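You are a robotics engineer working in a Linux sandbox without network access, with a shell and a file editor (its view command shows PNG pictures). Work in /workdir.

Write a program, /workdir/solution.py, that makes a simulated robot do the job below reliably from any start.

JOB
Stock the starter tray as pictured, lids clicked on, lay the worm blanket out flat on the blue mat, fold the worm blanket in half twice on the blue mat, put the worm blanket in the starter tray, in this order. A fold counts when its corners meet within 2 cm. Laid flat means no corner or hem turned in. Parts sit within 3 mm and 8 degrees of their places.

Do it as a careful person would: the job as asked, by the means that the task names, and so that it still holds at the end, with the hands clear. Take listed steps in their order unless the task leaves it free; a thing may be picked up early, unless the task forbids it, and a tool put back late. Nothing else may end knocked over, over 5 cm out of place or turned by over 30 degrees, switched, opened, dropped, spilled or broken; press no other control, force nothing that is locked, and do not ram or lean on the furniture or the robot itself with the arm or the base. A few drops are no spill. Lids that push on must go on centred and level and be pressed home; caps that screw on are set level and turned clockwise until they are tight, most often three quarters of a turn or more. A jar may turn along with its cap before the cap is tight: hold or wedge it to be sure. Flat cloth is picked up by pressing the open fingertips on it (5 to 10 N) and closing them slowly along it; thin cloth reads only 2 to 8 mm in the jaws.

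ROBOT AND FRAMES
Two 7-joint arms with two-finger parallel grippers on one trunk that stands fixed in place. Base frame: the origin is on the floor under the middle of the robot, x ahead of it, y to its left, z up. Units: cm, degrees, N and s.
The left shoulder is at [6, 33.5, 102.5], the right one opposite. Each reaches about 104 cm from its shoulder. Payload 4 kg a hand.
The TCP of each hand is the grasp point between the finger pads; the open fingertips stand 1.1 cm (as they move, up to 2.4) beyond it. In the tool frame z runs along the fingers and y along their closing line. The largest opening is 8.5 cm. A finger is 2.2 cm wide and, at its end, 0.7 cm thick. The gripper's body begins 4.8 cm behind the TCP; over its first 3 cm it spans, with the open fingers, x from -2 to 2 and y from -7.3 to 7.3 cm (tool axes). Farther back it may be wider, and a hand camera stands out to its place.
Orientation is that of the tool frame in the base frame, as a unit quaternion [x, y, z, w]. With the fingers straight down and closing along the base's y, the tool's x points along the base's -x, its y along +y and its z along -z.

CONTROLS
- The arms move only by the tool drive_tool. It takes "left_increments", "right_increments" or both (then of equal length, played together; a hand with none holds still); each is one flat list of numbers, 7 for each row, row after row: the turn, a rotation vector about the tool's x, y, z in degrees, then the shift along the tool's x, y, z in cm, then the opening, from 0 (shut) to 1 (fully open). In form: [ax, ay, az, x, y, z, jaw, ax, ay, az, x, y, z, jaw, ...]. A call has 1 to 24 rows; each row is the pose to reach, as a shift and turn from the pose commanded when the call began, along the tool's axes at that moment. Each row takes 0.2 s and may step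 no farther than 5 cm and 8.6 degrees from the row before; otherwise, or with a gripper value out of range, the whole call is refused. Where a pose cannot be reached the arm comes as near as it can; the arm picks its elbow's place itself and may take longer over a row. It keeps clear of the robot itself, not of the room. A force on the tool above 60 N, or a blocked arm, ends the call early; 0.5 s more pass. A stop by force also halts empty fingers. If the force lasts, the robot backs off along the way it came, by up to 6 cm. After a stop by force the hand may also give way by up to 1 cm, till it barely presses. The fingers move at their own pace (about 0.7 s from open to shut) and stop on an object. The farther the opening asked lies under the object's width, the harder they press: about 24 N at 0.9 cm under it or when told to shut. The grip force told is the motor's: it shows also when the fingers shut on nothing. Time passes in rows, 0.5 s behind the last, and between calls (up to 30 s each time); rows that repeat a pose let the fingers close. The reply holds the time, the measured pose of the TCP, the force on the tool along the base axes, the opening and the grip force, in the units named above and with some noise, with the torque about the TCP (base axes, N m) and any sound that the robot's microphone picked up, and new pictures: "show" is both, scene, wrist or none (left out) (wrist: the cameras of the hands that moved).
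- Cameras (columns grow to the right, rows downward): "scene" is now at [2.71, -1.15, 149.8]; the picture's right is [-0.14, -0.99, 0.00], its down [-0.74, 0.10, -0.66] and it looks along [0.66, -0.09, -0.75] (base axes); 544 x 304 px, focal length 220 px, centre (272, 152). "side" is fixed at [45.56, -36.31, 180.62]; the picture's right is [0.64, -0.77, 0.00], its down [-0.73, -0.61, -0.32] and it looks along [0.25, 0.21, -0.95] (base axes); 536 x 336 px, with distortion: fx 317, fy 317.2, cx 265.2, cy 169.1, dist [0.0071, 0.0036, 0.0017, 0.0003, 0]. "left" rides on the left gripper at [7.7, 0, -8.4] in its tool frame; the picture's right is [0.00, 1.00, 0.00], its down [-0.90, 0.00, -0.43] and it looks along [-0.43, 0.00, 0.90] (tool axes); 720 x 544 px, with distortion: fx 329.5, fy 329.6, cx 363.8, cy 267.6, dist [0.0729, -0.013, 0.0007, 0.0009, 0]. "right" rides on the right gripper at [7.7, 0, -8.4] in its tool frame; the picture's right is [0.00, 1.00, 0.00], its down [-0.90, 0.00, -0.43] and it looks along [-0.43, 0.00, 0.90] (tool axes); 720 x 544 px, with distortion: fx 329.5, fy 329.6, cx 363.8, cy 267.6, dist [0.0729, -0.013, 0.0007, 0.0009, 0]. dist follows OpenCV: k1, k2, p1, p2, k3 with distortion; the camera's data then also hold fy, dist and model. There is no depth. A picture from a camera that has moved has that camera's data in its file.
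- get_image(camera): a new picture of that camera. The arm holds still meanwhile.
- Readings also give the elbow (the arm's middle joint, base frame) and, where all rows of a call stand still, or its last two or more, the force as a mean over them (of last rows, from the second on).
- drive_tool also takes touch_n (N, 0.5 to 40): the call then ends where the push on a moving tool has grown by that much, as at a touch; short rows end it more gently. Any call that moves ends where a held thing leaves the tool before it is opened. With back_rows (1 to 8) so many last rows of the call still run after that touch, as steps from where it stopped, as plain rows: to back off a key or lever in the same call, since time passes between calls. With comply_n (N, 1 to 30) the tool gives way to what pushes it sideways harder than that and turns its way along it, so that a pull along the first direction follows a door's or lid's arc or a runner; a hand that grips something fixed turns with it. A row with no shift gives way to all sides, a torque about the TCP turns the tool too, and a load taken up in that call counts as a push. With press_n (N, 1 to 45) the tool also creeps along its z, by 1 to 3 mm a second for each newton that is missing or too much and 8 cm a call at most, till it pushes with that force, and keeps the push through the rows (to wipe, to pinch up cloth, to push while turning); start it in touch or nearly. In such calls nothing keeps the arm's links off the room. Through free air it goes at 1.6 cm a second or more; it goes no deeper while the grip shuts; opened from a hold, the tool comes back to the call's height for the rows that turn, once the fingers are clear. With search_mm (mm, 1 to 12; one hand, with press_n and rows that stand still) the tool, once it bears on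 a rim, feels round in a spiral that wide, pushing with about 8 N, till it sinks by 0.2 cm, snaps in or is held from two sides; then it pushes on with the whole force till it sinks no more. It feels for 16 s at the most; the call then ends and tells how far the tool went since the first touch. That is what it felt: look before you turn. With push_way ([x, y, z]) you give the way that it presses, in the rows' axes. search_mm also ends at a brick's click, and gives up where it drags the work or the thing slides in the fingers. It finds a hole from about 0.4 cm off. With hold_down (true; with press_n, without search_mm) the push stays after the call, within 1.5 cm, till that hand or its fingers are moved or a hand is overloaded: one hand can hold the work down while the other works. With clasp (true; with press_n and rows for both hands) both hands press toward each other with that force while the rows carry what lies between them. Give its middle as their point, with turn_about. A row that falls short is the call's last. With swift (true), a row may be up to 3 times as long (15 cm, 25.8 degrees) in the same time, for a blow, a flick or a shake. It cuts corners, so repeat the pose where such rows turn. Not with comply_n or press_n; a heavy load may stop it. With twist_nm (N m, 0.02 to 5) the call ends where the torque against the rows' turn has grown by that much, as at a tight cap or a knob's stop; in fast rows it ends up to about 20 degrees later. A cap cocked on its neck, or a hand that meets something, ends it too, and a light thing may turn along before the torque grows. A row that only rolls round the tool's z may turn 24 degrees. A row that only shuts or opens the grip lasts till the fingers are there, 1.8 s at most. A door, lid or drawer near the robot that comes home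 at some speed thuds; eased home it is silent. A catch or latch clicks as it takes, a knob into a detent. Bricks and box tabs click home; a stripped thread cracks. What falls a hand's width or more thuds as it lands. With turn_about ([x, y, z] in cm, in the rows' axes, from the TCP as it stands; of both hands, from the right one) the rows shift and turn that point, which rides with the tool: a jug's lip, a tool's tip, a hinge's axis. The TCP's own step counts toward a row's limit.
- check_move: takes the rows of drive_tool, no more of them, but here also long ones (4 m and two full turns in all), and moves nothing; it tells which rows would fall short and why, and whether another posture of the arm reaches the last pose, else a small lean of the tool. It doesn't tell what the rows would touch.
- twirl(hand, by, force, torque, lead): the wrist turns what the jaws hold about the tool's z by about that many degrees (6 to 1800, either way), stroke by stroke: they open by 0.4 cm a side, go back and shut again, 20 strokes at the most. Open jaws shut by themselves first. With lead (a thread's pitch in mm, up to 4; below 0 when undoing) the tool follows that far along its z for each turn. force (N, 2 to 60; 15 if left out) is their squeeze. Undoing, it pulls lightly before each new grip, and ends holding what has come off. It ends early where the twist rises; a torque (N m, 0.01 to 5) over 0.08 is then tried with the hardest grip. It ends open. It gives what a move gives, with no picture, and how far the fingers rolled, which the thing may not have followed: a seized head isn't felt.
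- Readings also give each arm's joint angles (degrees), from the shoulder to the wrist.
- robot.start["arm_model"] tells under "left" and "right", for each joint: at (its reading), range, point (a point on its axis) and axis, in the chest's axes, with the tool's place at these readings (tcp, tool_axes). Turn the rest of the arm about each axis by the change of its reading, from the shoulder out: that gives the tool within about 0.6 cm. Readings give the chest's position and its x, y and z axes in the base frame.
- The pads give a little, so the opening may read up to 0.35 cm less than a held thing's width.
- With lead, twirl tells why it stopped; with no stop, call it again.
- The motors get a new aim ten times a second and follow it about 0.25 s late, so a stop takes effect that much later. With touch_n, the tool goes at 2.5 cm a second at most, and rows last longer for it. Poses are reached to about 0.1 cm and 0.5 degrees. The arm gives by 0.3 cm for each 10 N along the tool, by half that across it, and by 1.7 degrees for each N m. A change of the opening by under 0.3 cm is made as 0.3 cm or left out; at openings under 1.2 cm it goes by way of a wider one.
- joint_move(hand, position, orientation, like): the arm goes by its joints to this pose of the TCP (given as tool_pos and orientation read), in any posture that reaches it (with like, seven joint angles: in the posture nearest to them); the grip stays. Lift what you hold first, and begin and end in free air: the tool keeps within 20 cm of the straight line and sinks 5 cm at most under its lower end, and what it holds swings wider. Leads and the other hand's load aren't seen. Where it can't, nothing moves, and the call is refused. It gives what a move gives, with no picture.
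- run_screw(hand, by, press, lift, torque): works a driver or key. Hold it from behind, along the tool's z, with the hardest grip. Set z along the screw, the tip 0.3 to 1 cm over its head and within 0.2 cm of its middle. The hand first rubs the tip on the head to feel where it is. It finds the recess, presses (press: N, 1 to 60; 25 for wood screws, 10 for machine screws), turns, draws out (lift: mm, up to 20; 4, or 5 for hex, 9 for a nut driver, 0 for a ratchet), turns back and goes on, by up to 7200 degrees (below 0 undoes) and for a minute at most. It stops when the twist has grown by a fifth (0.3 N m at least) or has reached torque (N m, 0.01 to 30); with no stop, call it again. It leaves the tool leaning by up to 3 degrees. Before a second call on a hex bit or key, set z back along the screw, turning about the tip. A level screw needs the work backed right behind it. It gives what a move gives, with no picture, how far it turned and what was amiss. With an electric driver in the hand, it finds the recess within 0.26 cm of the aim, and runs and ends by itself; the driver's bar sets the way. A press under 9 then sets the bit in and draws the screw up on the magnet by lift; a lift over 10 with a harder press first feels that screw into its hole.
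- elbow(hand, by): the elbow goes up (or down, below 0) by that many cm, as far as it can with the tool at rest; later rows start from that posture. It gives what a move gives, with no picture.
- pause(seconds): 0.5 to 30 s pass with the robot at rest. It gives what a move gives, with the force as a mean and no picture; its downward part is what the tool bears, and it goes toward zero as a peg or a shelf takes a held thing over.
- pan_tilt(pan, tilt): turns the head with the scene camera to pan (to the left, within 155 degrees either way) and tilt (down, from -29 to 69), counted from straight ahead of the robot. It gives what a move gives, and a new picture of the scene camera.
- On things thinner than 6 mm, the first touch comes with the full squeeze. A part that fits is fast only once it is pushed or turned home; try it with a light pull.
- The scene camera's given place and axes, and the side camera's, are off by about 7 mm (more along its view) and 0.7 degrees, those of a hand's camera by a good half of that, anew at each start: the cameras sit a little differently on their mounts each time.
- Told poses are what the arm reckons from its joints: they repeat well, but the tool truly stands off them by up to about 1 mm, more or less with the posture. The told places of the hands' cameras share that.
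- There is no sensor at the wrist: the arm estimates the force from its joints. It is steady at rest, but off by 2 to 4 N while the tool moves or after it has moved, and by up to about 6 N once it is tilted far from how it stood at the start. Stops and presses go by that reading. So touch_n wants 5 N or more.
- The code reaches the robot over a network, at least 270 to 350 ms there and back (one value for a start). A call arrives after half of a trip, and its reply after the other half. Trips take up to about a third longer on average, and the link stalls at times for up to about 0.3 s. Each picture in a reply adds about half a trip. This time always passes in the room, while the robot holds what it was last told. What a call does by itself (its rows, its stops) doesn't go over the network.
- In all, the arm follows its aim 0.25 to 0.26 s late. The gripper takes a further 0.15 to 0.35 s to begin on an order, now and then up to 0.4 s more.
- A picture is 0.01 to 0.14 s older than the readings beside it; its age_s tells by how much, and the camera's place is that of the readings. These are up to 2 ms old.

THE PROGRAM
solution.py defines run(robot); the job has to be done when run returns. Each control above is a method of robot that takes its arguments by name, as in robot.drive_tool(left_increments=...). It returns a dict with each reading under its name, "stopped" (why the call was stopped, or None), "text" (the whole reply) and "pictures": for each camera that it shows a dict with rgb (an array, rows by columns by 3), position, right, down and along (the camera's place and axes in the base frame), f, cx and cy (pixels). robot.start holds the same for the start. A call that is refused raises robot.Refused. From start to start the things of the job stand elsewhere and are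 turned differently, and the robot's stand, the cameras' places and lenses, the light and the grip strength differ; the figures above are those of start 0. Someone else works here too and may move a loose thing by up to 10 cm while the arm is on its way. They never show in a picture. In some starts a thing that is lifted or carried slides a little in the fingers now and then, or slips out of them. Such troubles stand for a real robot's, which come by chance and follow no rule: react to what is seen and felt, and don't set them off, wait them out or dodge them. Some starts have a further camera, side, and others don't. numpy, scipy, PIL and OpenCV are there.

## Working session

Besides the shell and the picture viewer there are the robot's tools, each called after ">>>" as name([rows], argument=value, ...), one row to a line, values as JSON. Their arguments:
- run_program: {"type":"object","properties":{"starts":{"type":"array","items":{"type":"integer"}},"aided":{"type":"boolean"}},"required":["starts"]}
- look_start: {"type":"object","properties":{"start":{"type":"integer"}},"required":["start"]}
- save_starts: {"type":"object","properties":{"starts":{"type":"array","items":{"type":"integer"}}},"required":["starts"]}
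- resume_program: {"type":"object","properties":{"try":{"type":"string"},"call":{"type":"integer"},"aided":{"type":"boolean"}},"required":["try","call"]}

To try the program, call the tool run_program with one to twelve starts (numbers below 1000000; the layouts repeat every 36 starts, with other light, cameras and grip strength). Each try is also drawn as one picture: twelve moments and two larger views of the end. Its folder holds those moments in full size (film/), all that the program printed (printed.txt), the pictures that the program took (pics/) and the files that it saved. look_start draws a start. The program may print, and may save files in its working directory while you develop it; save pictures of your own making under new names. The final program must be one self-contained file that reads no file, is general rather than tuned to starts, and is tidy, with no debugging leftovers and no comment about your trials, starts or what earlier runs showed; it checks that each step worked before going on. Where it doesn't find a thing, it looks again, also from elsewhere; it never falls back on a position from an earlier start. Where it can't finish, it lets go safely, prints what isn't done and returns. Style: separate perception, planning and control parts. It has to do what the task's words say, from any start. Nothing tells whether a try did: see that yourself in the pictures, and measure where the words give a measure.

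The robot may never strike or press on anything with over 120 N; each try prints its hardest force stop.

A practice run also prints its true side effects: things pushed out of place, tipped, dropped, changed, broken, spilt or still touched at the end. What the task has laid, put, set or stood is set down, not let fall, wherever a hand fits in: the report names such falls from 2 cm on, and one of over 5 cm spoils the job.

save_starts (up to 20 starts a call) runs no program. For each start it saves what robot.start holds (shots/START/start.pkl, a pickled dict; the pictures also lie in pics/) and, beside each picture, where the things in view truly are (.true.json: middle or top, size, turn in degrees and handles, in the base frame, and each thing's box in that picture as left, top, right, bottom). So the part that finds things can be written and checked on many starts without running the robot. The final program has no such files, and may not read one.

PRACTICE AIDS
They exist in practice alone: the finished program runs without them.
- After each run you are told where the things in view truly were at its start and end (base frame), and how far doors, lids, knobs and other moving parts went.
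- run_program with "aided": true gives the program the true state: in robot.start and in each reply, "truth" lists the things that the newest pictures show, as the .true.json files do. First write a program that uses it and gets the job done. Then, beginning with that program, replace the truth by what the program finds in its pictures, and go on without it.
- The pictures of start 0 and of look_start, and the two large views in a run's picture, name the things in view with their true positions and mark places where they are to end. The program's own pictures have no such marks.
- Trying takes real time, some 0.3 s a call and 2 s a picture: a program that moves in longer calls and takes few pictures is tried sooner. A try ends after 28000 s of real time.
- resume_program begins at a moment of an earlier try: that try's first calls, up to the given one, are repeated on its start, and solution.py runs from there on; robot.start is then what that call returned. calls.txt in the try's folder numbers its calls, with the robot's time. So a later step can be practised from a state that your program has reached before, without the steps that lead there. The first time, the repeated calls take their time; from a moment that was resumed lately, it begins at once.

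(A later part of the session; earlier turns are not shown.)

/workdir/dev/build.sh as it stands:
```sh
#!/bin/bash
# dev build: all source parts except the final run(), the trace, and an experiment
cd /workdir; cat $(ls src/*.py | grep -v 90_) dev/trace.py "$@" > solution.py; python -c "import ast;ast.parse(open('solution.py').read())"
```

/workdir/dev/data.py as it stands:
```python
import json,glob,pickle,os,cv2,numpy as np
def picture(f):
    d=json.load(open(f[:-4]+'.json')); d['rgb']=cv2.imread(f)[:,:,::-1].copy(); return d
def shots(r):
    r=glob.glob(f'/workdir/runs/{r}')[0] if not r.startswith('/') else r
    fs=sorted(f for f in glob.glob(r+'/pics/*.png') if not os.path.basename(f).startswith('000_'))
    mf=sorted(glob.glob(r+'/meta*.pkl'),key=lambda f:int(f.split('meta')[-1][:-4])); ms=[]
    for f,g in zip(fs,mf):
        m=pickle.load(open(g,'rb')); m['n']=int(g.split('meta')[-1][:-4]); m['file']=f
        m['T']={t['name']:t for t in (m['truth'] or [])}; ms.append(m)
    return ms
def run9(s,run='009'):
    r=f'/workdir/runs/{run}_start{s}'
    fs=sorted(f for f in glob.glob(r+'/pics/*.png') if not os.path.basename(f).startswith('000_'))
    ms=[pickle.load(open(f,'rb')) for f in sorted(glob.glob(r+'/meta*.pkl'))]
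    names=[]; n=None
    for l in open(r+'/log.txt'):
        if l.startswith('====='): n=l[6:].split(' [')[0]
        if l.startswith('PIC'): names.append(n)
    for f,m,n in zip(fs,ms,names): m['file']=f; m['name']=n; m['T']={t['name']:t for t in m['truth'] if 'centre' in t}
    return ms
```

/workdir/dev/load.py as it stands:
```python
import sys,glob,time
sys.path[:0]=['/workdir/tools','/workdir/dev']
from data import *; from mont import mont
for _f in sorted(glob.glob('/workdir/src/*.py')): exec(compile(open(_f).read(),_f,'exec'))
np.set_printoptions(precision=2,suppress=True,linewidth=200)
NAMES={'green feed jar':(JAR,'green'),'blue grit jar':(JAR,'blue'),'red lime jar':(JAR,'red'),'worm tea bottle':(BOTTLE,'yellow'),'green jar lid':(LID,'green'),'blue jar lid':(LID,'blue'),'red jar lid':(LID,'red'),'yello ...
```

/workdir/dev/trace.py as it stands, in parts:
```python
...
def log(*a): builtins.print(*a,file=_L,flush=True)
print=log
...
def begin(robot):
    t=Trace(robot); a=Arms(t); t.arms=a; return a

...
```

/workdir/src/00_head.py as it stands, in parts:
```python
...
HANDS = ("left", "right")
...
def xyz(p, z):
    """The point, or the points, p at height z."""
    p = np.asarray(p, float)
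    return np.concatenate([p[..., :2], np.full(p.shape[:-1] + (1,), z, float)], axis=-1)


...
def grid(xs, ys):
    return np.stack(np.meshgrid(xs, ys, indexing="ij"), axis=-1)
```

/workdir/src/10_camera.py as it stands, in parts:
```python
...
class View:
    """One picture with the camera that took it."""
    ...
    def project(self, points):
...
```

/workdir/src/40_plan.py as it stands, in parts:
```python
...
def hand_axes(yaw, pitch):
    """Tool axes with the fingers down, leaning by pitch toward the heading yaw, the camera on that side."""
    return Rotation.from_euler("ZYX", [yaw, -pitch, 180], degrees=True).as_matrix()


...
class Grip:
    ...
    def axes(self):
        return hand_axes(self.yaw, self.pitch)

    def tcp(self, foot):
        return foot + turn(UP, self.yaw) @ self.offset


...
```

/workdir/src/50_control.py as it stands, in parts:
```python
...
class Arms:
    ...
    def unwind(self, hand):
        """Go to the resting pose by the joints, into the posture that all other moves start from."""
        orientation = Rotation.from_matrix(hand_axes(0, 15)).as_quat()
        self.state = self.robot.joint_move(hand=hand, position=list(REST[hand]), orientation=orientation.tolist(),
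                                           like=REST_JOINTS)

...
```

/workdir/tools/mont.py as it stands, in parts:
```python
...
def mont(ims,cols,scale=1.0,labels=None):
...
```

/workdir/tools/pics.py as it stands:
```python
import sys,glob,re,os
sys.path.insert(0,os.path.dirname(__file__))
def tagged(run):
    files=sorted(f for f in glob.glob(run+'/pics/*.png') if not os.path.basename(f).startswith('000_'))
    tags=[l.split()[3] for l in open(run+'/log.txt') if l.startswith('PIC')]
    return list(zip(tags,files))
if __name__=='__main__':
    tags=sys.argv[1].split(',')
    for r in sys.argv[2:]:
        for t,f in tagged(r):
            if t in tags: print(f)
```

View /workdir/v/a.png

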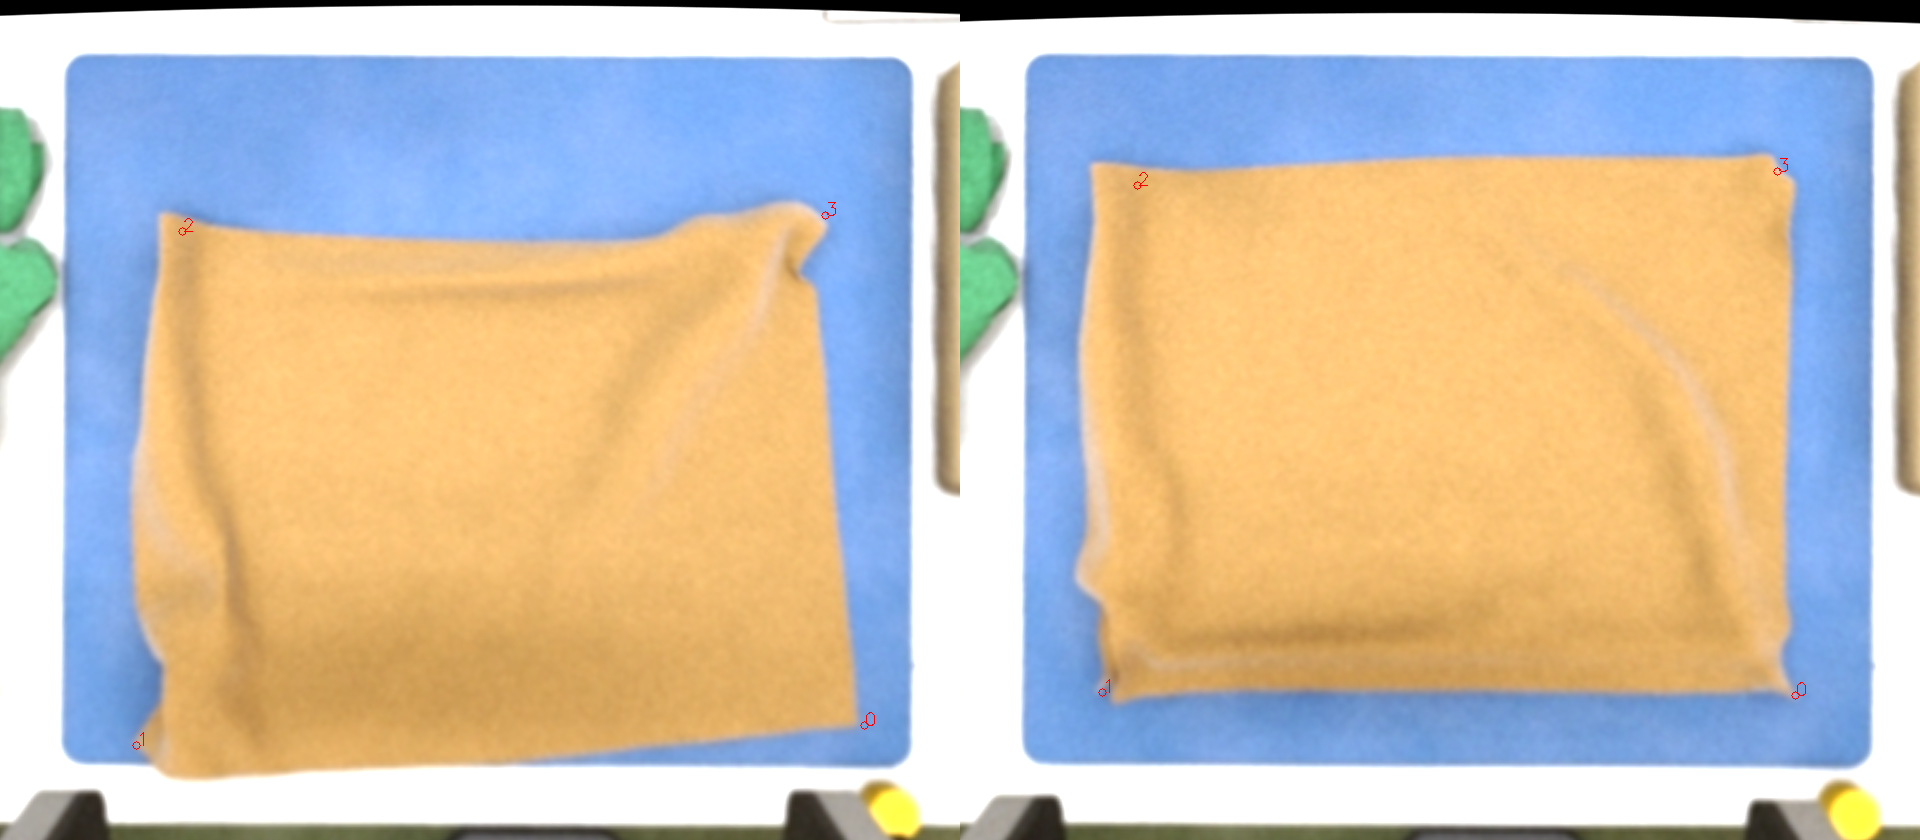

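```bash
cd /workdir && for s in 0 1 2 3 5 6 8 9; do echo "== $s"; grep -E "TRUE (hang|laid|PASS|FOLD|over)|VARIANT" runs/008_start$s/log.txt | tail -11 | cut -c1-220; done
```

```text
== 0
  TRUE hang [[76.3, 15.7, 82.8], [74.7, -13.4, 102.6], [76.9, 1.1, 82.1], [73.9, 27.9, 101.6]] open 0.19 top 104.0 dist [35.2 25.2 33.3 22.5 14.6 41.3]
  TRUE laid [[73.7, 14.1, 74.3], [56.1, -16.4, 78.3], [73.3, -0.3, 74.7], [55.0, 25.9, 77.0]] open 0.49 top 79.1 dist [35.4 23.8 32.  22.3 14.4 42.3]
  TRUE hang [[60.1, 28.8, 85.7], [55.3, -7.6, 81.9], [57.2, -5.6, 105.8], [55.2, 25.8, 105.9]] open 0.16 top 108.5 dist [36.9 24.1 31.5 21.  39.9 41.1]
  TRUE laid [[66.1, 26.6, 74.3], [54.1, -6.2, 74.3], [80.2, -5.6, 76.6], [78.0, 26.1, 76.1]] open 0.8 top 78.9 dist [34.9 26.2 31.8 12.  35.2 40.2]
  TRUE PASS1 [[66.1, 26.7, 74.3], [54.1, -6.2, 74.4], [81.1, -7.8, 74.9], [85.0, 24.7, 74.3]] open 0.83 top 77.3 dist [35.  27.1 32.7 19.  37.6 43.7]
VARIANT along press along
  TRUE hang [[77.3, 24.8, 101.8], [82.8, -4.6, 100.8], [85.8, -4.1, 81.3], [84.3, 26.7, 86.4]] open 0.25 top 104.1 dist [29.9 19.7 31.3 17.  36.4 34.5]
  TRUE laid [[53.0, 24.8, 74.2], [57.9, -4.7, 74.3], [83.5, -3.4, 74.5], [76.7, 28.8, 74.3]] open 0.78 top 77.0 dist [29.9 25.6 32.9 24.  41.5 38.4]
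  TRUE PASS2 [[52.4, 27.7, 74.1], [57.8, -4.8, 74.3], [83.5, -3.3, 74.5], [76.6, 28.8, 74.3]] open 0.83 top 76.8 dist [32.9 25.7 32.8 24.2 43.9 38.5]
  TRUE over [[74.0, 25.6, 74.9], [80.9, -1.1, 75.7], [82.9, -3.8, 74.3], [76.7, 29.3, 74.3]] open 0.35 top 77.3 dist [27.6  3.6 33.7  4.6 30.7 30.7]
  TRUE FOLD1 [[73.6, 26.1, 75.1], [81.3, -2.2, 76.2], [82.9, -3.8, 74.3], [76.7, 29.3, 74.3]] open 0.36 top 77.7 dist [29.3  3.  33.7  4.5 31.3 31.9]
== 1
  TRUE hang [[77.9, 15.5, 81.5], [74.6, -12.6, 102.7], [79.7, 2.1, 82.5], [73.7, 28.3, 99.7]] open 0.19 top 103.0 dist [35.4 25.5 31.9 22.6 13.6 41. ]
  TRUE laid [[75.0, 12.6, 74.3], [55.8, -15.9, 78.1], [74.2, 0.4, 74.6], [54.6, 26.3, 74.9]] open 0.51 top 78.4 dist [34.6 24.8 32.5 24.6 12.2 42.3]
  TRUE hang [[58.1, 25.3, 103.6], [64.7, 20.7, 74.3], [63.8, 24.3, 82.5], [60.7, 29.6, 83.1]] open 0.15 top 106.0 dist [30.4  9.   6.2 21.1 21.9 13.1]
  TRUE laid [[81.2, 25.3, 74.4], [64.7, 20.7, 74.6], [61.1, 26.4, 74.5], [61.8, 30.1, 74.6]] open 0.21 top 79.7 dist [17.1  6.7  3.8 20.  20.1  9.8]
  TRUE PASS1 [[81.2, 25.3, 74.3], [64.6, 20.7, 74.6], [61.1, 26.4, 74.4], [61.7, 30.1, 74.5]] open 0.22 top 79.5 dist [17.2  6.7  3.7 20.1 20.1  9.8]
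VARIANT along0 skim across
  TRUE hang [[91.2, 11.2, 85.6], [78.9, 11.3, 80.0], [83.7, 4.8, 85.5], [81.7, 9.9, 99.4]] open 0.12 top 103.3 dist [13.5  9.8 14.9 16.8  9.9 19.7]
  TRUE laid [[77.4, 10.1, 75.3], [72.6, 14.0, 74.3], [70.8, 3.2, 74.6], [56.8, 9.4, 75.1]] open 0.22 top 77.4 dist [ 6.3 11.  15.3 20.6  9.6 16.5]
  TRUE PASS2 [[75.9, 10.6, 74.6], [72.4, 13.6, 74.3], [70.4, 3.1, 74.6], [56.9, 10.1, 75.9]] open 0.23 top 79.4 dist [ 4.6 10.7 15.3 19.1  9.3 16. ]
  TRUE over [[75.9, 10.6, 74.6], [72.4, 13.6, 74.3], [70.4, 3.1, 74.6], [56.9, 10.1, 75.9]] open 0.23 top 79.4 dist [ 4.6 10.7 15.3 19.1  9.3 16. ]
  TRUE FOLD1 [[75.9, 10.6, 74.6], [72.4, 13.6, 74.3], [70.4, 3.1, 74.6], [56.9, 10.1, 75.9]] open 0.23 top 79.4 dist [ 4.6 10.7 15.3 19.1  9.3 16. ]
== 2
  TRUE hang [[63.6, 16.0, 74.3], [74.8, 29.6, 101.1], [74.9, 32.7, 82.1], [65.7, 1.9, 74.3]] open 0.27 top 103.2 dist [32.1 19.3 33.1 14.3 21.6 39.6]
  TRUE laid [[63.6, 16.0, 74.3], [55.8, 27.1, 76.6], [77.3, 31.1, 74.3], [65.6, 2.5, 74.3]] open 0.38 top 78.5 dist [13.8 22.  30.9 13.6 20.4 26.6]
  TRUE hang [[55.9, -7.2, 81.1], [58.9, 28.2, 83.0], [56.9, 24.5, 104.8], [55.3, -7.2, 106.0]] open 0.12 top 107.4 dist [35.6 22.2 31.8 24.9 39.6 42.4]
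  TRUE laid [[55.7, -9.2, 74.3], [54.7, 27.2, 74.3], [80.2, 24.8, 75.6], [77.9, -7.3, 76.3]] open 0.87 top 78.1 dist [36.4 25.6 32.2 22.4 41.9 41.6]
  TRUE PASS1 [[55.7, -9.2, 74.3], [54.7, 27.2, 74.3], [80.4, 24.9, 74.3], [81.2, -7.3, 74.3]] open 0.89 top 76.9 dist [36.4 25.8 32.2 25.6 42.1 43.5]
VARIANT ridge press ridge
  TRUE hang [[82.0, -8.1, 101.5], [82.1, 27.2, 102.0], [80.6, 27.1, 80.7], [83.1, -6.6, 78.3]] open 0.14 top 103.5 dist [35.3 21.4 33.9 23.3 40.9 41.3]
  TRUE laid [[57.4, -8.0, 74.3], [57.3, 27.1, 74.8], [82.7, 25.1, 74.3], [83.4, -6.9, 74.3]] open 0.88 top 76.8 dist [35.1 25.5 32.  26.  41.7 42.9]
  TRUE PASS2 [[57.2, -7.8, 74.9], [57.4, 26.9, 75.2], [82.7, 25.1, 74.3], [83.4, -6.9, 74.3]] open 0.91 top 76.6 dist [34.7 25.4 32.  26.2 41.6 42.7]
  TRUE over [[80.6, -7.0, 76.0], [79.7, 25.3, 76.6], [82.3, 25.3, 74.3], [83.4, -6.9, 74.3]] open 0.41 top 77.2 dist [32.3  3.5 32.2  3.3 32.4 32.5]
  TRUE FOLD1 [[80.0, -7.3, 76.1], [79.7, 25.8, 76.0], [82.3, 25.3, 74.3], [83.4, -6.9, 74.3]] open 0.41 top 77.0 dist [33.1  3.1 32.2  3.9 32.7 33. ]
== 3
  TRUE hang [[76.3, 17.8, 84.8], [74.7, -13.2, 102.5], [74.7, 0.9, 79.0], [74.8, 29.7, 101.9]] open 0.18 top 102.5 dist [35.7 27.4 36.8 20.9 17.9 42.9]
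  TRUE laid [[70.2, 16.4, 75.1], [55.5, -16.5, 77.6], [76.9, -1.8, 74.3], [55.9, 26.8, 77.4]] open 0.53 top 78.0 dist [36.1 26.2 35.6 17.8 19.4 43.3]
  TRUE hang [[64.9, 26.9, 90.5], [56.1, -5.3, 81.6], [58.1, -5.8, 105.1], [55.0, 27.0, 104.7]] open 0.23 top 109.3 dist [34.5 23.6 32.9 17.3 36.5 39.7]
  TRUE laid [[71.0, 27.3, 74.3], [54.0, -4.5, 74.7], [81.1, -6.0, 75.9], [78.1, 27.0, 75.1]] open 0.69 top 80.3 dist [36.1 27.2 33.1  7.2 34.8 39.7]
  TRUE PASS1 [[71.0, 27.3, 74.3], [54.0, -4.5, 74.7], [81.1, -7.2, 74.3], [80.1, 28.1, 75.2]] open 0.7 top 80.4 dist [36.1 27.2 35.3  9.2 35.9 41.8]
VARIANT diag drop diag
  TRUE hang [[83.0, 25.0, 101.7], [83.0, -6.7, 100.7], [83.9, -9.5, 79.1], [85.5, 26.7, 77.1]] open 0.2 top 102.8 dist [31.7 21.8 36.3 24.8 41.3 41. ]
  TRUE laid [[58.0, 24.9, 75.7], [57.7, -6.6, 74.7], [82.4, -9.6, 74.3], [82.0, 27.7, 75.1]] open 0.85 top 78.0 dist [31.5 24.9 37.3 24.2 42.3 42. ]
  TRUE PASS2 [[56.5, 25.9, 74.3], [57.5, -6.5, 74.3], [82.4, -9.6, 74.3], [82.0, 27.7, 75.0]] open 0.85 top 78.0 dist [32.4 25.1 37.3 25.6 43.9 42.1]
  TRUE over [[79.6, 25.6, 75.2], [79.7, -5.8, 76.4], [82.5, -9.4, 74.3], [82.0, 27.7, 75.0]] open 0.41 top 77.8 dist [31.4  5.  37.1  3.2 35.1 33.6]
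  TRUE FOLD1 [[76.5, 26.2, 76.0], [78.1, -7.6, 76.0], [82.5, -9.4, 74.3], [82.1, 27.7, 75.0]] open 0.42 top 77.5 dist [33.8  5.  37.1  5.9 36.1 35.5]
== 5
  TRUE hang [[76.3, 16.4, 80.7], [74.8, -13.7, 102.0], [75.8, 1.6, 80.1], [76.0, 29.6, 100.3]] open 0.2 top 102.3 dist [36.9 26.7 34.5 23.6 14.8 43.3]
  TRUE laid [[75.2, 13.4, 74.3], [55.8, -16.8, 77.4], [75.1, 0.0, 74.7], [56.8, 26.4, 75.6]] open 0.51 top 77.7 dist [36.  25.7 32.1 22.6 13.4 43.2]
  TRUE hang [[58.2, 24.8, 105.3], [54.1, -7.3, 105.7], [60.3, 14.6, 96.9], [51.7, 25.3, 83.2]] open 0.21 top 108.4 dist [32.4 24.4 19.4 23.  13.4 39.7]
  TRUE laid [[81.2, 25.0, 76.1], [77.1, -7.5, 76.0], [74.5, 14.6, 74.3], [55.3, 24.1, 74.5]] open 0.44 top 79.0 dist [32.8 22.3 21.4 26.  12.5 38.4]
  TRUE PASS1 [[81.5, 26.2, 74.3], [79.9, -8.4, 74.3], [74.5, 14.6, 74.3], [55.3, 24.1, 74.5]] open 0.47 top 77.7 dist [34.6 23.6 21.4 26.3 13.5 40.8]
VARIANT along skim along0
  TRUE hang [[86.0, 17.5, 79.5], [81.8, -4.4, 75.7], [89.2, 1.7, 86.3], [81.9, 16.8, 100.6]] open 0.18 top 103.5 dist [22.6 14.3 22.  21.5 17.5 32.7]
  TRUE laid [[80.9, 16.6, 74.3], [77.8, -5.8, 74.3], [73.9, 2.9, 76.6], [56.7, 17.3, 74.4]] open 0.46 top 77.6 dist [22.6  9.8 22.5 24.2 15.6 31.3]
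  TRUE PASS2 [[80.8, 16.6, 74.3], [77.7, -5.8, 74.3], [73.6, 3.0, 76.1], [54.9, 19.9, 74.3]] open 0.49 top 77.3 dist [22.6  9.9 25.3 26.1 15.5 34.4]
  TRUE over [[81.1, 16.9, 74.3], [79.3, -6.7, 74.7], [78.4, -8.3, 77.4], [75.5, 15.2, 74.8]] open 0.28 top 79.2 dist [23.7  3.3 23.8  5.9 25.5 22.2]
  TRUE FOLD1 [[81.1, 16.9, 74.3], [79.2, -6.8, 74.8], [79.2, -9.2, 76.5], [75.1, 15.9, 74.6]] open 0.29 top 78.8 dist [23.8  2.9 25.5  6.1 26.3 23.1]
== 6
  TRUE hang [[75.8, 17.1, 81.4], [74.8, -13.6, 100.8], [74.9, 1.5, 80.1], [74.1, 29.2, 100.9]] open 0.22 top 103.0 dist [36.3 25.6 34.6 23.  15.7 42.8]
  TRUE laid [[74.1, 14.6, 74.3], [55.7, -16.9, 76.0], [75.6, 0.4, 74.3], [55.0, 27.1, 76.3]] open 0.54 top 78.0 dist [36.5 26.4 33.8 22.9 14.3 44. ]
  TRUE hang [[58.3, 25.2, 106.4], [57.1, -6.5, 104.3], [59.5, 15.3, 95.8], [54.4, 25.6, 80.9]] open 0.18 top 107.2 dist [31.8 23.5 18.8 25.8 14.6 39.8]
  TRUE laid [[81.0, 25.0, 76.8], [79.9, -6.5, 74.9], [73.3, 14.9, 74.3], [55.0, 26.1, 75.5]] open 0.44 top 78.2 dist [31.6 22.4 21.5 26.1 12.9 41. ]
  TRUE PASS1 [[81.8, 26.1, 74.5], [81.2, -7.0, 74.4], [73.3, 14.9, 74.3], [55.0, 26.1, 75.5]] open 0.45 top 77.4 dist [33.1 23.3 21.5 26.8 14.1 42.2]
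VARIANT ridge drop across
  TRUE hang [[81.9, 11.6, 78.2], [79.3, -4.6, 79.2], [87.6, -0.2, 87.9], [83.9, 17.9, 104.0]] open 0.16 top 104.0 dist [16.4 12.8 24.5 26.6 16.3 33.8]
  TRUE laid [[77.8, 10.9, 76.2], [78.7, -2.4, 76.5], [74.4, -3.6, 75.8], [59.4, 18.0, 77.7]] open 0.37 top 78.2 dist [13.3  4.5 26.4 19.8 14.9 28.1]
  TRUE PASS2 [[77.9, 11.0, 76.1], [78.6, -2.3, 76.5], [74.3, -3.6, 75.4], [60.3, 18.4, 75.8]] open 0.37 top 78.3 dist [13.3  4.6 26.1 19.1 15.1 27.6]
  TRUE over [[77.9, 10.9, 76.2], [78.6, -2.3, 76.6], [74.3, -3.6, 75.3], [60.3, 18.4, 75.8]] open 0.37 top 78.3 dist [13.2  4.7 26.1 19.1 15.  27.6]
  TRUE FOLD1 [[77.9, 11.0, 76.1], [78.6, -2.3, 76.6], [74.3, -3.6, 75.4], [60.3, 18.4, 75.8]] open 0.37 top 78.3 dist [13.3  4.6 26.1 19.1 15.1 27.6]
== 8
  TRUE hang [[62.4, 4.5, 74.4], [68.3, -11.3, 74.5], [59.1, 3.3, 74.3], [60.3, 27.5, 79.1]] open 0.37 top 82.2 dist [16.9 17.3 24.7 23.6  3.5 39.9]
  TRUE laid [[73.2, 18.0, 74.5], [69.4, -2.4, 74.3], [66.6, 18.2, 74.3], [55.2, 25.6, 74.6]] open 0.3 top 78.2 dist [20.8 20.8 13.6 19.5  6.6 31.4]
== 9
  TRUE hang [[74.7, 15.8, 79.8], [74.8, -13.8, 101.4], [74.0, 1.0, 79.8], [74.9, 29.3, 102.8]] open 0.22 top 102.8 dist [36.6 26.2 36.5 26.7 14.8 43.1]
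  TRUE laid [[76.6, 12.6, 74.3], [55.7, -17.0, 76.9], [77.1, -2.2, 74.3], [56.1, 26.3, 78.0]] open 0.54 top 78.0 dist [36.3 26.1 35.6 24.9 14.8 43.3]
  TRUE hang [[62.7, 26.8, 84.1], [57.6, -7.6, 82.0], [57.8, -6.2, 105.0], [54.8, 26.6, 106.1]] open 0.15 top 108.3 dist [34.8 23.  33.  23.4 39.4 41.9]
  TRUE laid [[65.0, 23.6, 74.3], [53.6, -6.6, 74.3], [81.0, -6.1, 75.7], [77.7, 26.8, 76.3]] open 0.8 top 78.8 dist [32.3 27.4 33.1 13.2 33.8 41.2]
  TRUE PASS1 [[65.1, 23.7, 74.3], [53.6, -6.6, 74.3], [81.3, -6.7, 74.5], [77.6, 25.1, 75.0]] open 0.83 top 77.6 dist [32.4 27.7 32.  12.6 34.4 39.8]
VARIANT along0 drop ridge
  TRUE hang [[78.8, 23.6, 96.5], [81.8, -2.8, 101.9], [85.6, 0.2, 79.2], [85.3, 23.4, 88.5]] open 0.31 top 104.4 dist [27.1 23.2 25.  10.3 29.9 29.6]
  TRUE laid [[57.8, 23.6, 74.3], [56.8, -3.0, 76.2], [83.4, 0.5, 74.3], [75.6, 23.9, 74.3]] open 0.74 top 78.4 dist [26.7 26.9 24.7 17.8 34.5 32.9]
  TRUE PASS2 [[57.8, 23.6, 74.3], [56.5, -5.0, 74.3], [83.4, 0.5, 74.3], [75.6, 23.9, 74.3]] open 0.76 top 78.5 dist [28.6 27.5 24.7 17.8 34.5 34.6]
  TRUE over [[73.5, 25.2, 74.8], [80.1, -0.2, 75.6], [82.8, 0.3, 74.3], [73.9, 23.8, 74.3]] open 0.28 top 77.7 dist [26.3  3.  25.1  1.5 26.6 24.8]
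  TRUE FOLD1 [[73.2, 25.4, 75.2], [80.3, -1.3, 74.5], [82.8, 0.3, 74.3], [73.9, 23.8, 74.3]] open 0.28 top 78.7 dist [27.6  3.  25.1  2.  26.9 25.9]
```

```bash
cd /workdir && python - <<'E'
import sys; sys.path.insert(0,'tools')
from pics import tagged; from mont import mont
import cv2
ims=[]
for s in (0,2,3,9):
    t=dict(tagged(f'runs/008_start{s}'))
    im=cv2.imread(t['curtain'])[0:230,100:400]; ims.append(cv2.resize(im,(480,368),interpolation=cv2.INTER_CUBIC))
for tag in ('triangle','pass1','pass2'):
  for s in (0,2,3,9):
    t=dict(tagged(f'runs/008_start{s}'))
    ims.append(cv2.resize(cv2.imread(t[tag])[10:340,160:590],(480,368),interpolation=cv2.INTER_CUBIC))
cv2.imwrite('v/a.png',mont(ims,4,0.9))
E
```

```text
(no output)
```

View /workdir/v/a.png

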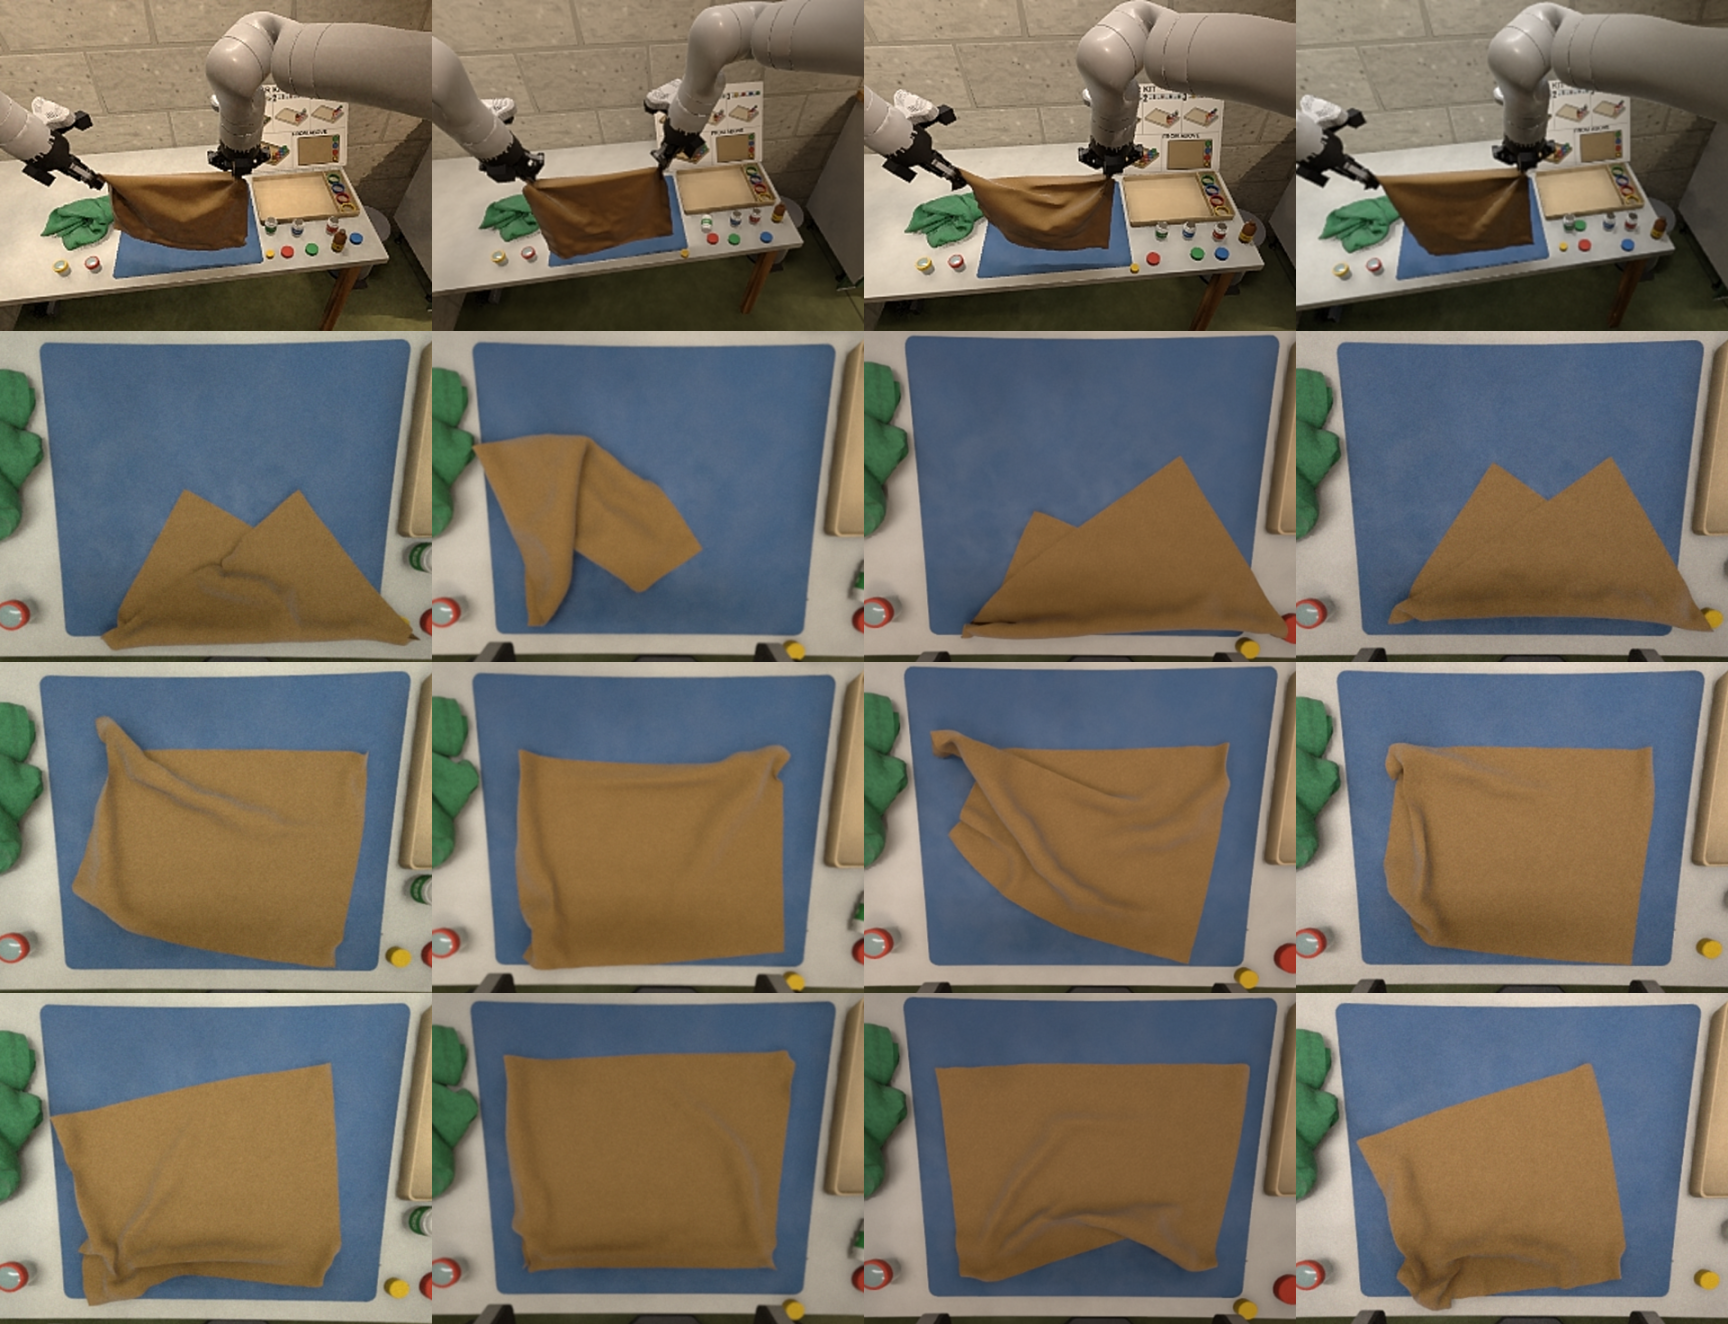

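```bash
cd /workdir && python - <<'E'
import sys; sys.path.insert(0,'tools')
from pics import tagged; from mont import mont
import cv2
ims=[];lab=[]
for s,m in ((0,'along/press'),(9,'along0/drop'),(3,'diag/drop'),(2,'ridge/press')):
    t=[(a,f) for a,f in tagged(f'runs/008_start{s}') if f.endswith('right.png') and a in('pinched','opened','over')]
    for a,f in t[:5]:
        ims.append(cv2.imread(f)[170:470,214:514]); lab.append(m+' '+a)
cv2.imwrite('v/a.png',mont(ims,5,1.1,lab))
E
```

```text
(no output)
```

View /workdir/v/a.png

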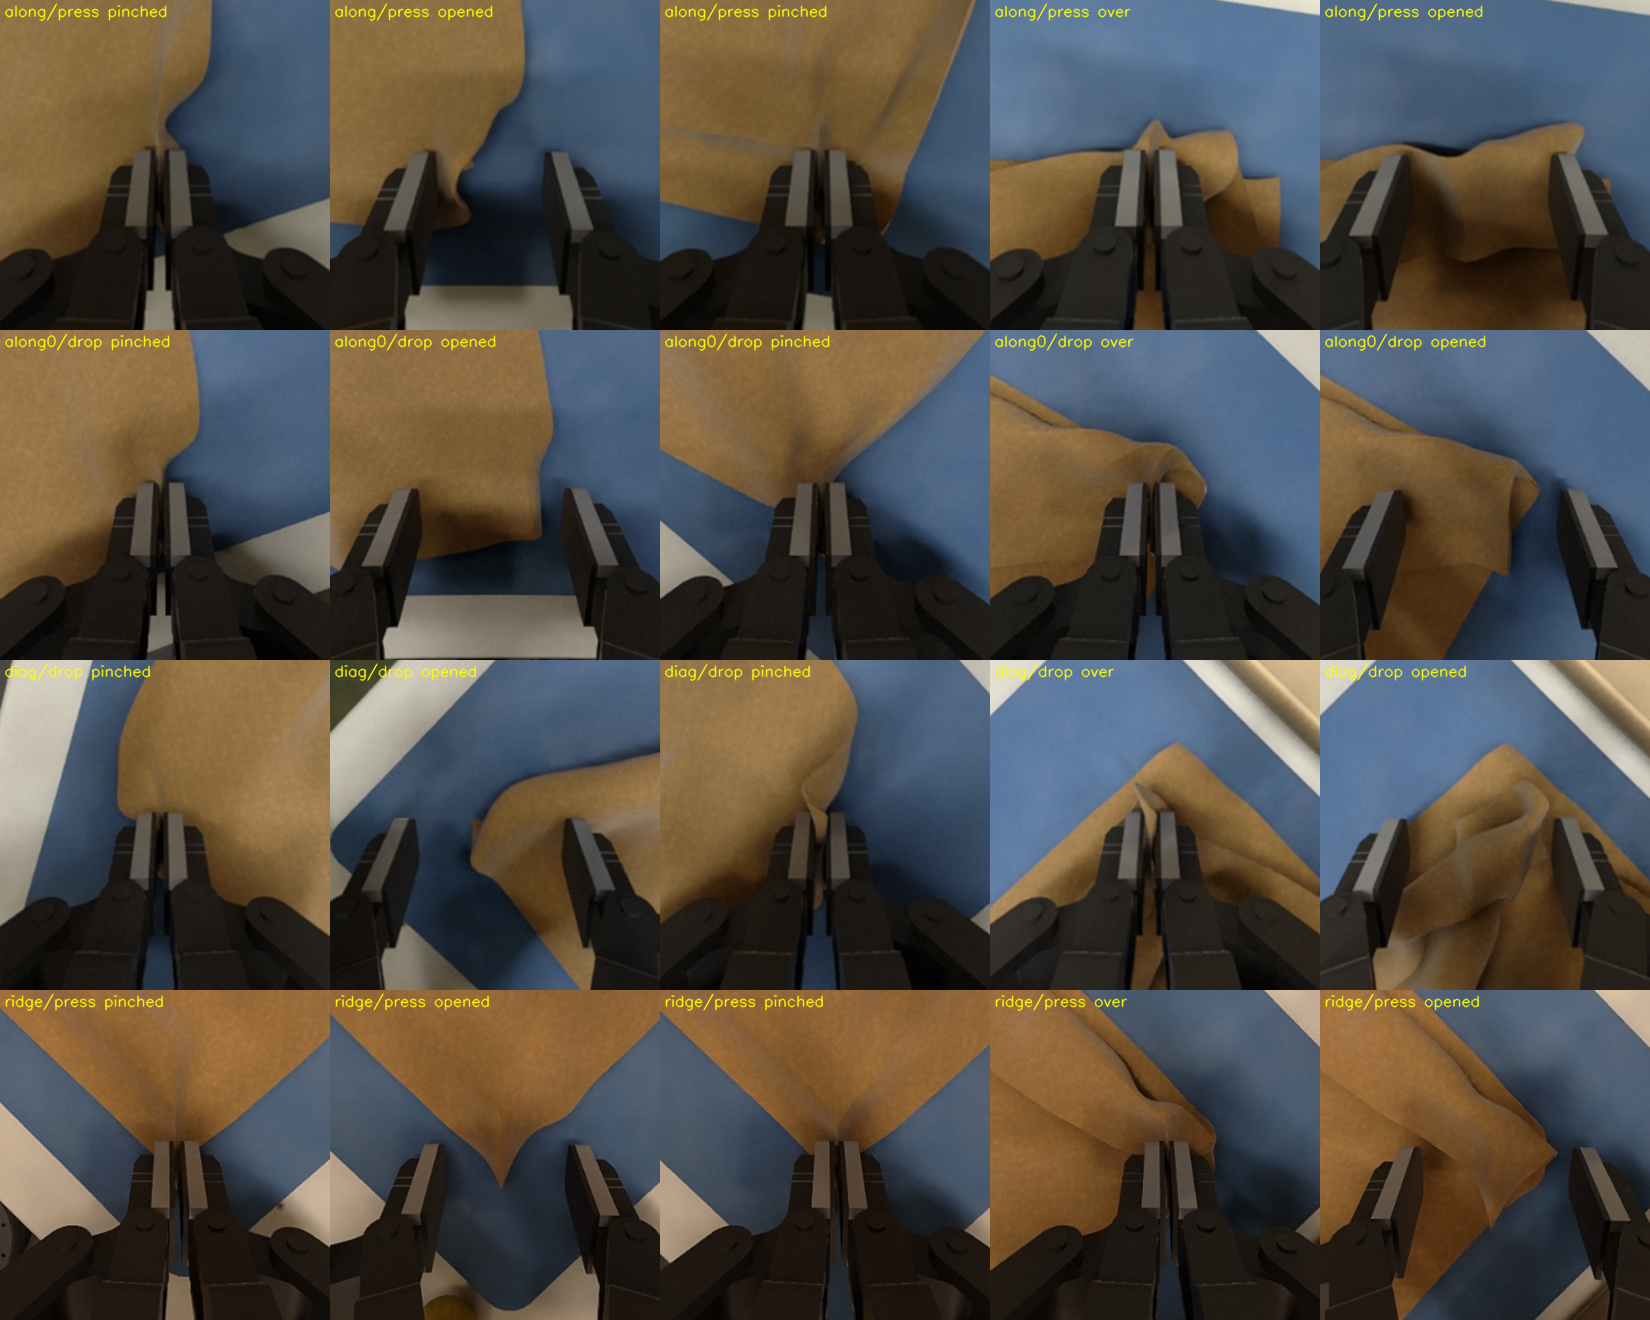

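```bash
cd /workdir && python - <<'E'
exec(open('/workdir/dev/load.py').read())
from pics import tagged
import re,ast
def top(f,C,res=0.125):
    v=View(picture(f)); xs=np.arange(84,48,-res); ys=np.arange(34,-22,-res)
    uv=v.project(xyz(grid(xs,ys),74.4)).astype(np.float32)
    m=cv2.remap(v.rgb,uv[...,0],uv[...,1],cv2.INTER_CUBIC)
    g=np.clip(m*260,0,255).astype(np.uint8)[:,:,::-1].copy()
    for i,c in enumerate(C):
        p=(int((34-c[1])/res),int((84-c[0])/res)); cv2.circle(g,p,3,(0,0,255),1); cv2.putText(g,str(i),p,0,0.5,(0,0,255))
    return g
ims=[];lab=[]
for r in sorted(glob.glob('runs/008_*')+glob.glob('runs/007_*')):
    L=[l for l in open(r+'/log.txt') if l.startswith('PIC')]
    for (t,f),l in zip(tagged(r),L):
        if t=='strip' and '[[' in l: ims.append(top(f,ast.literal_eval(l[l.index('[['):]))); lab.append(r[5:])
print(len(ims))
cv2.imwrite('v/a.png',mont(ims[:24],4,1,lab))
E
```

```text
30
```

View /workdir/v/a.png

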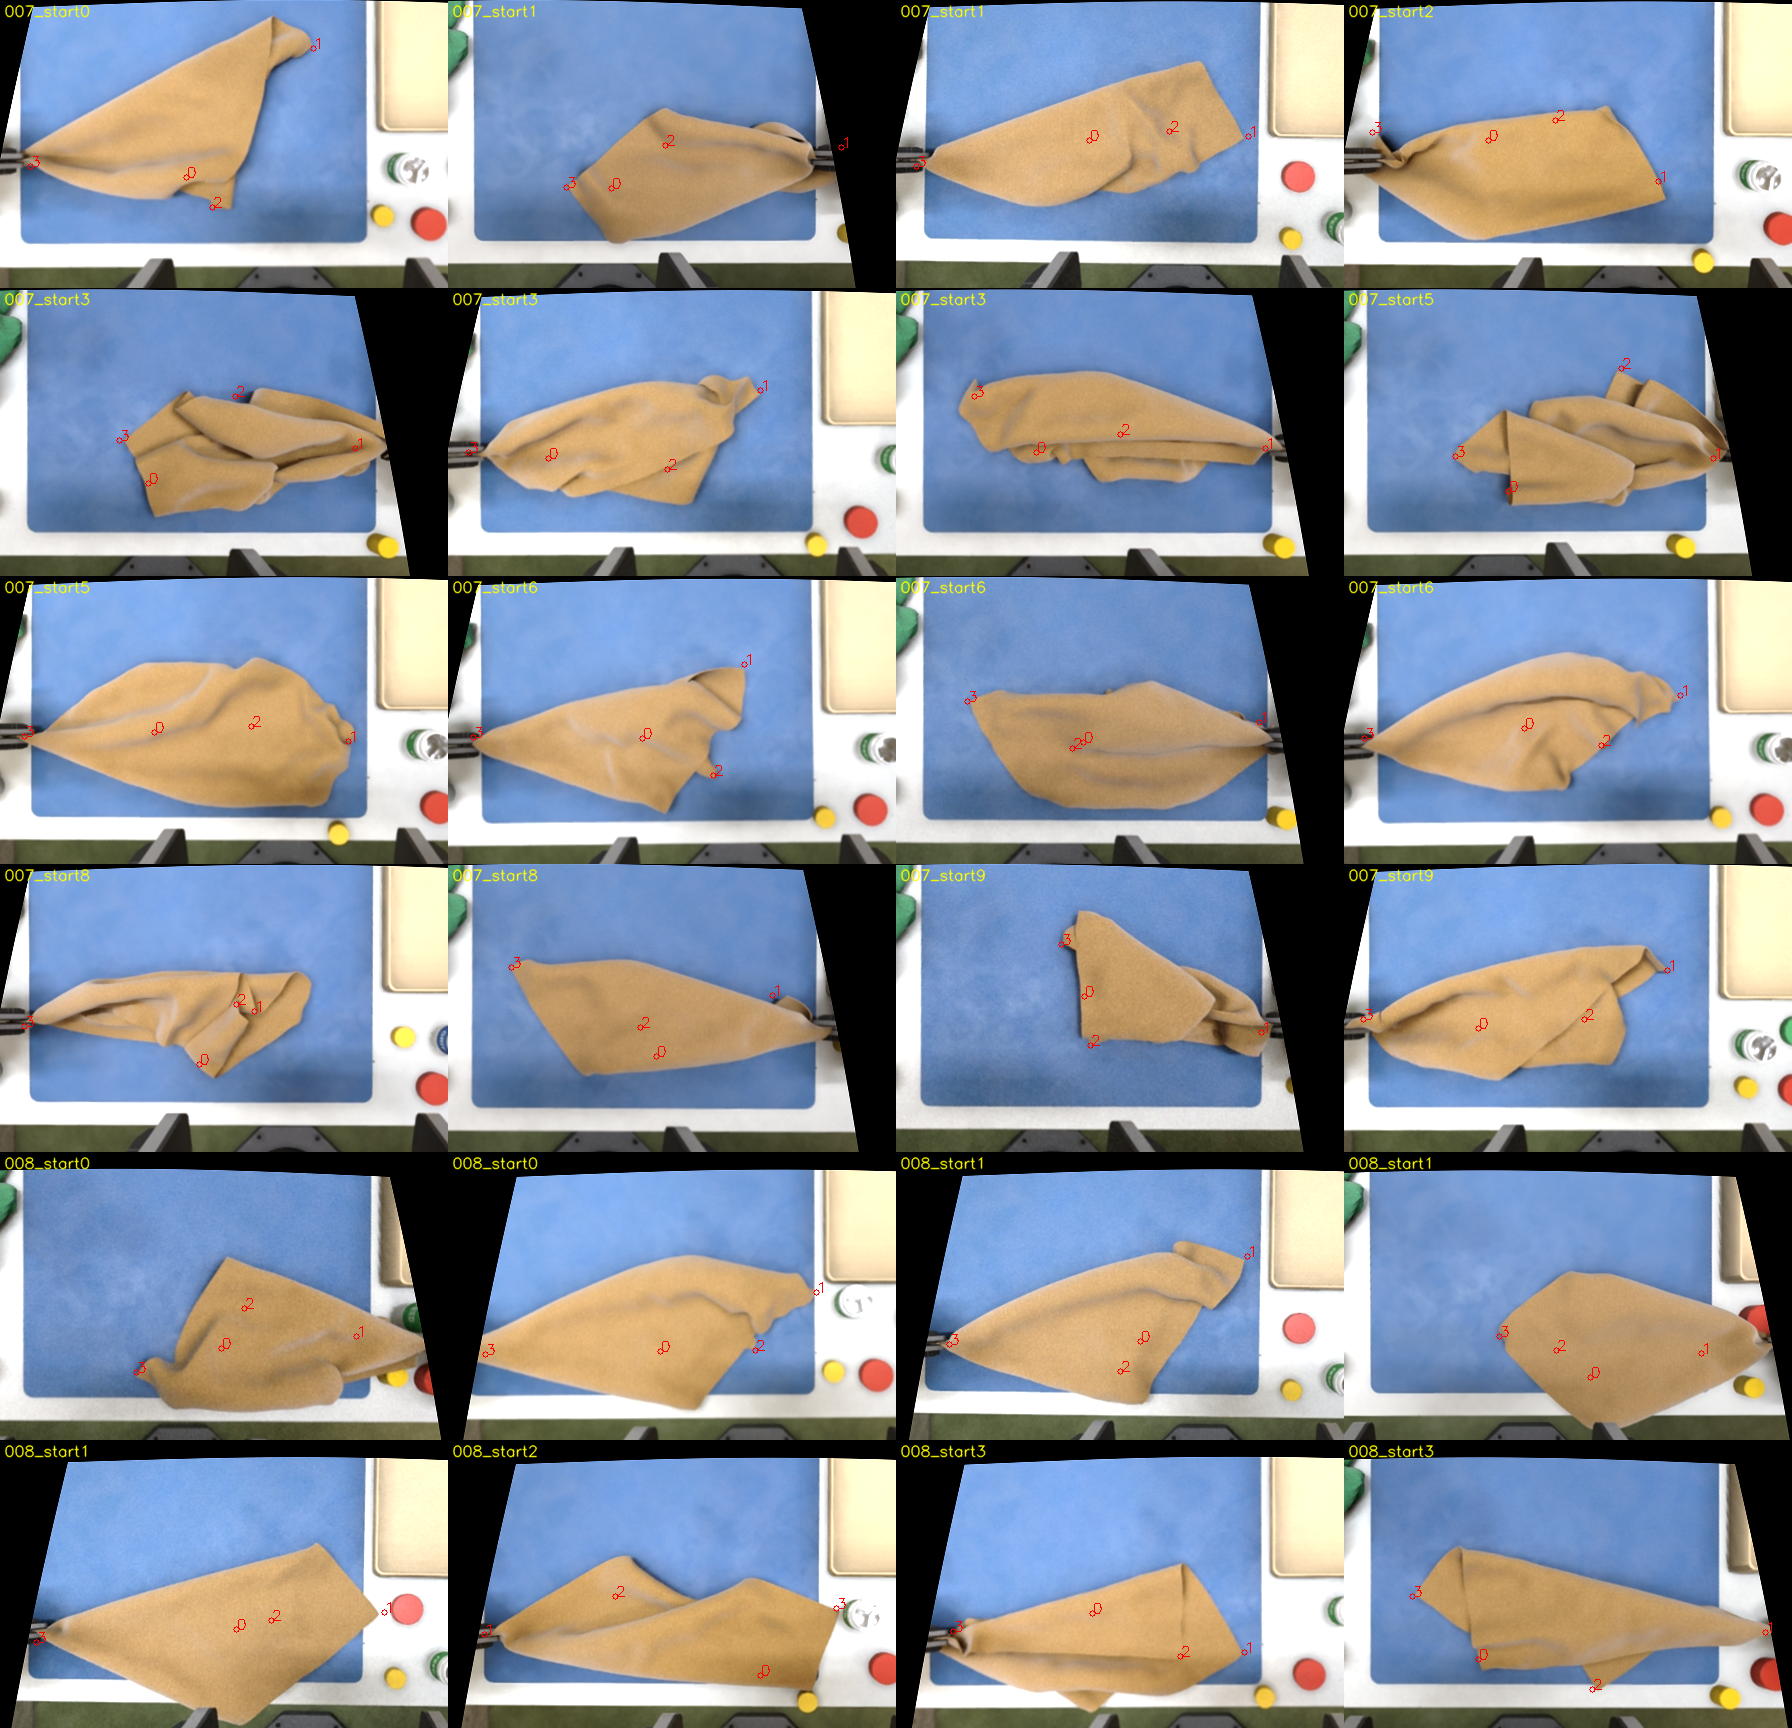

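```bash
cd /workdir && cat > exp/q1.py <<'E'
def main(robot):
    a=begin(robot); t0=_time.time(); log('wall',_time.strftime('%X'), list(robot.start.keys()))
    def inc(h,poses):
        p0,R0=a.tcp(h),a.axes(h)
        return [float(v) for p,R in poses for v in (*Rotation.from_matrix(R0.T@R).as_rotvec(degrees=True),*(R0.T@(np.array(p)-p0)),0.5)]
    for name,L,R in (('ok',[([60,20,90],hand_axes(0,15)),([79,-7,78],hand_axes(-45,35))],[([55,-20,90],hand_axes(0,15)),([56,-7,77],hand_axes(45,20))]),
                     ('far',[([60,20,90],hand_axes(0,15)),([99,-7,78],hand_axes(-45,5))],[([55,-20,90],hand_axes(0,15)),([56,-7,77],hand_axes(45,20))]),
                     ('clash',[([60,20,90],hand_axes(0,15)),([60,3,78],hand_axes(0,15))],[([55,-20,90],hand_axes(0,15)),([60,-3,77],hand_axes(0,15))])):
        t=_time.time(); r=robot.check_move(left_increments=inc('left',L),right_increments=inc('right',R)); log(name,round(_time.time()-t,1),{k:v for k,v in r.items() if k!='truth'})
    for h in HANDS: a.unwind(h)
    log({k:v for k,v in a.state.items() if k not in('truth',)})
    log('wall',_time.strftime('%X'))
E
dev/build.sh exp/q1.py
```

```text
(no output)
```

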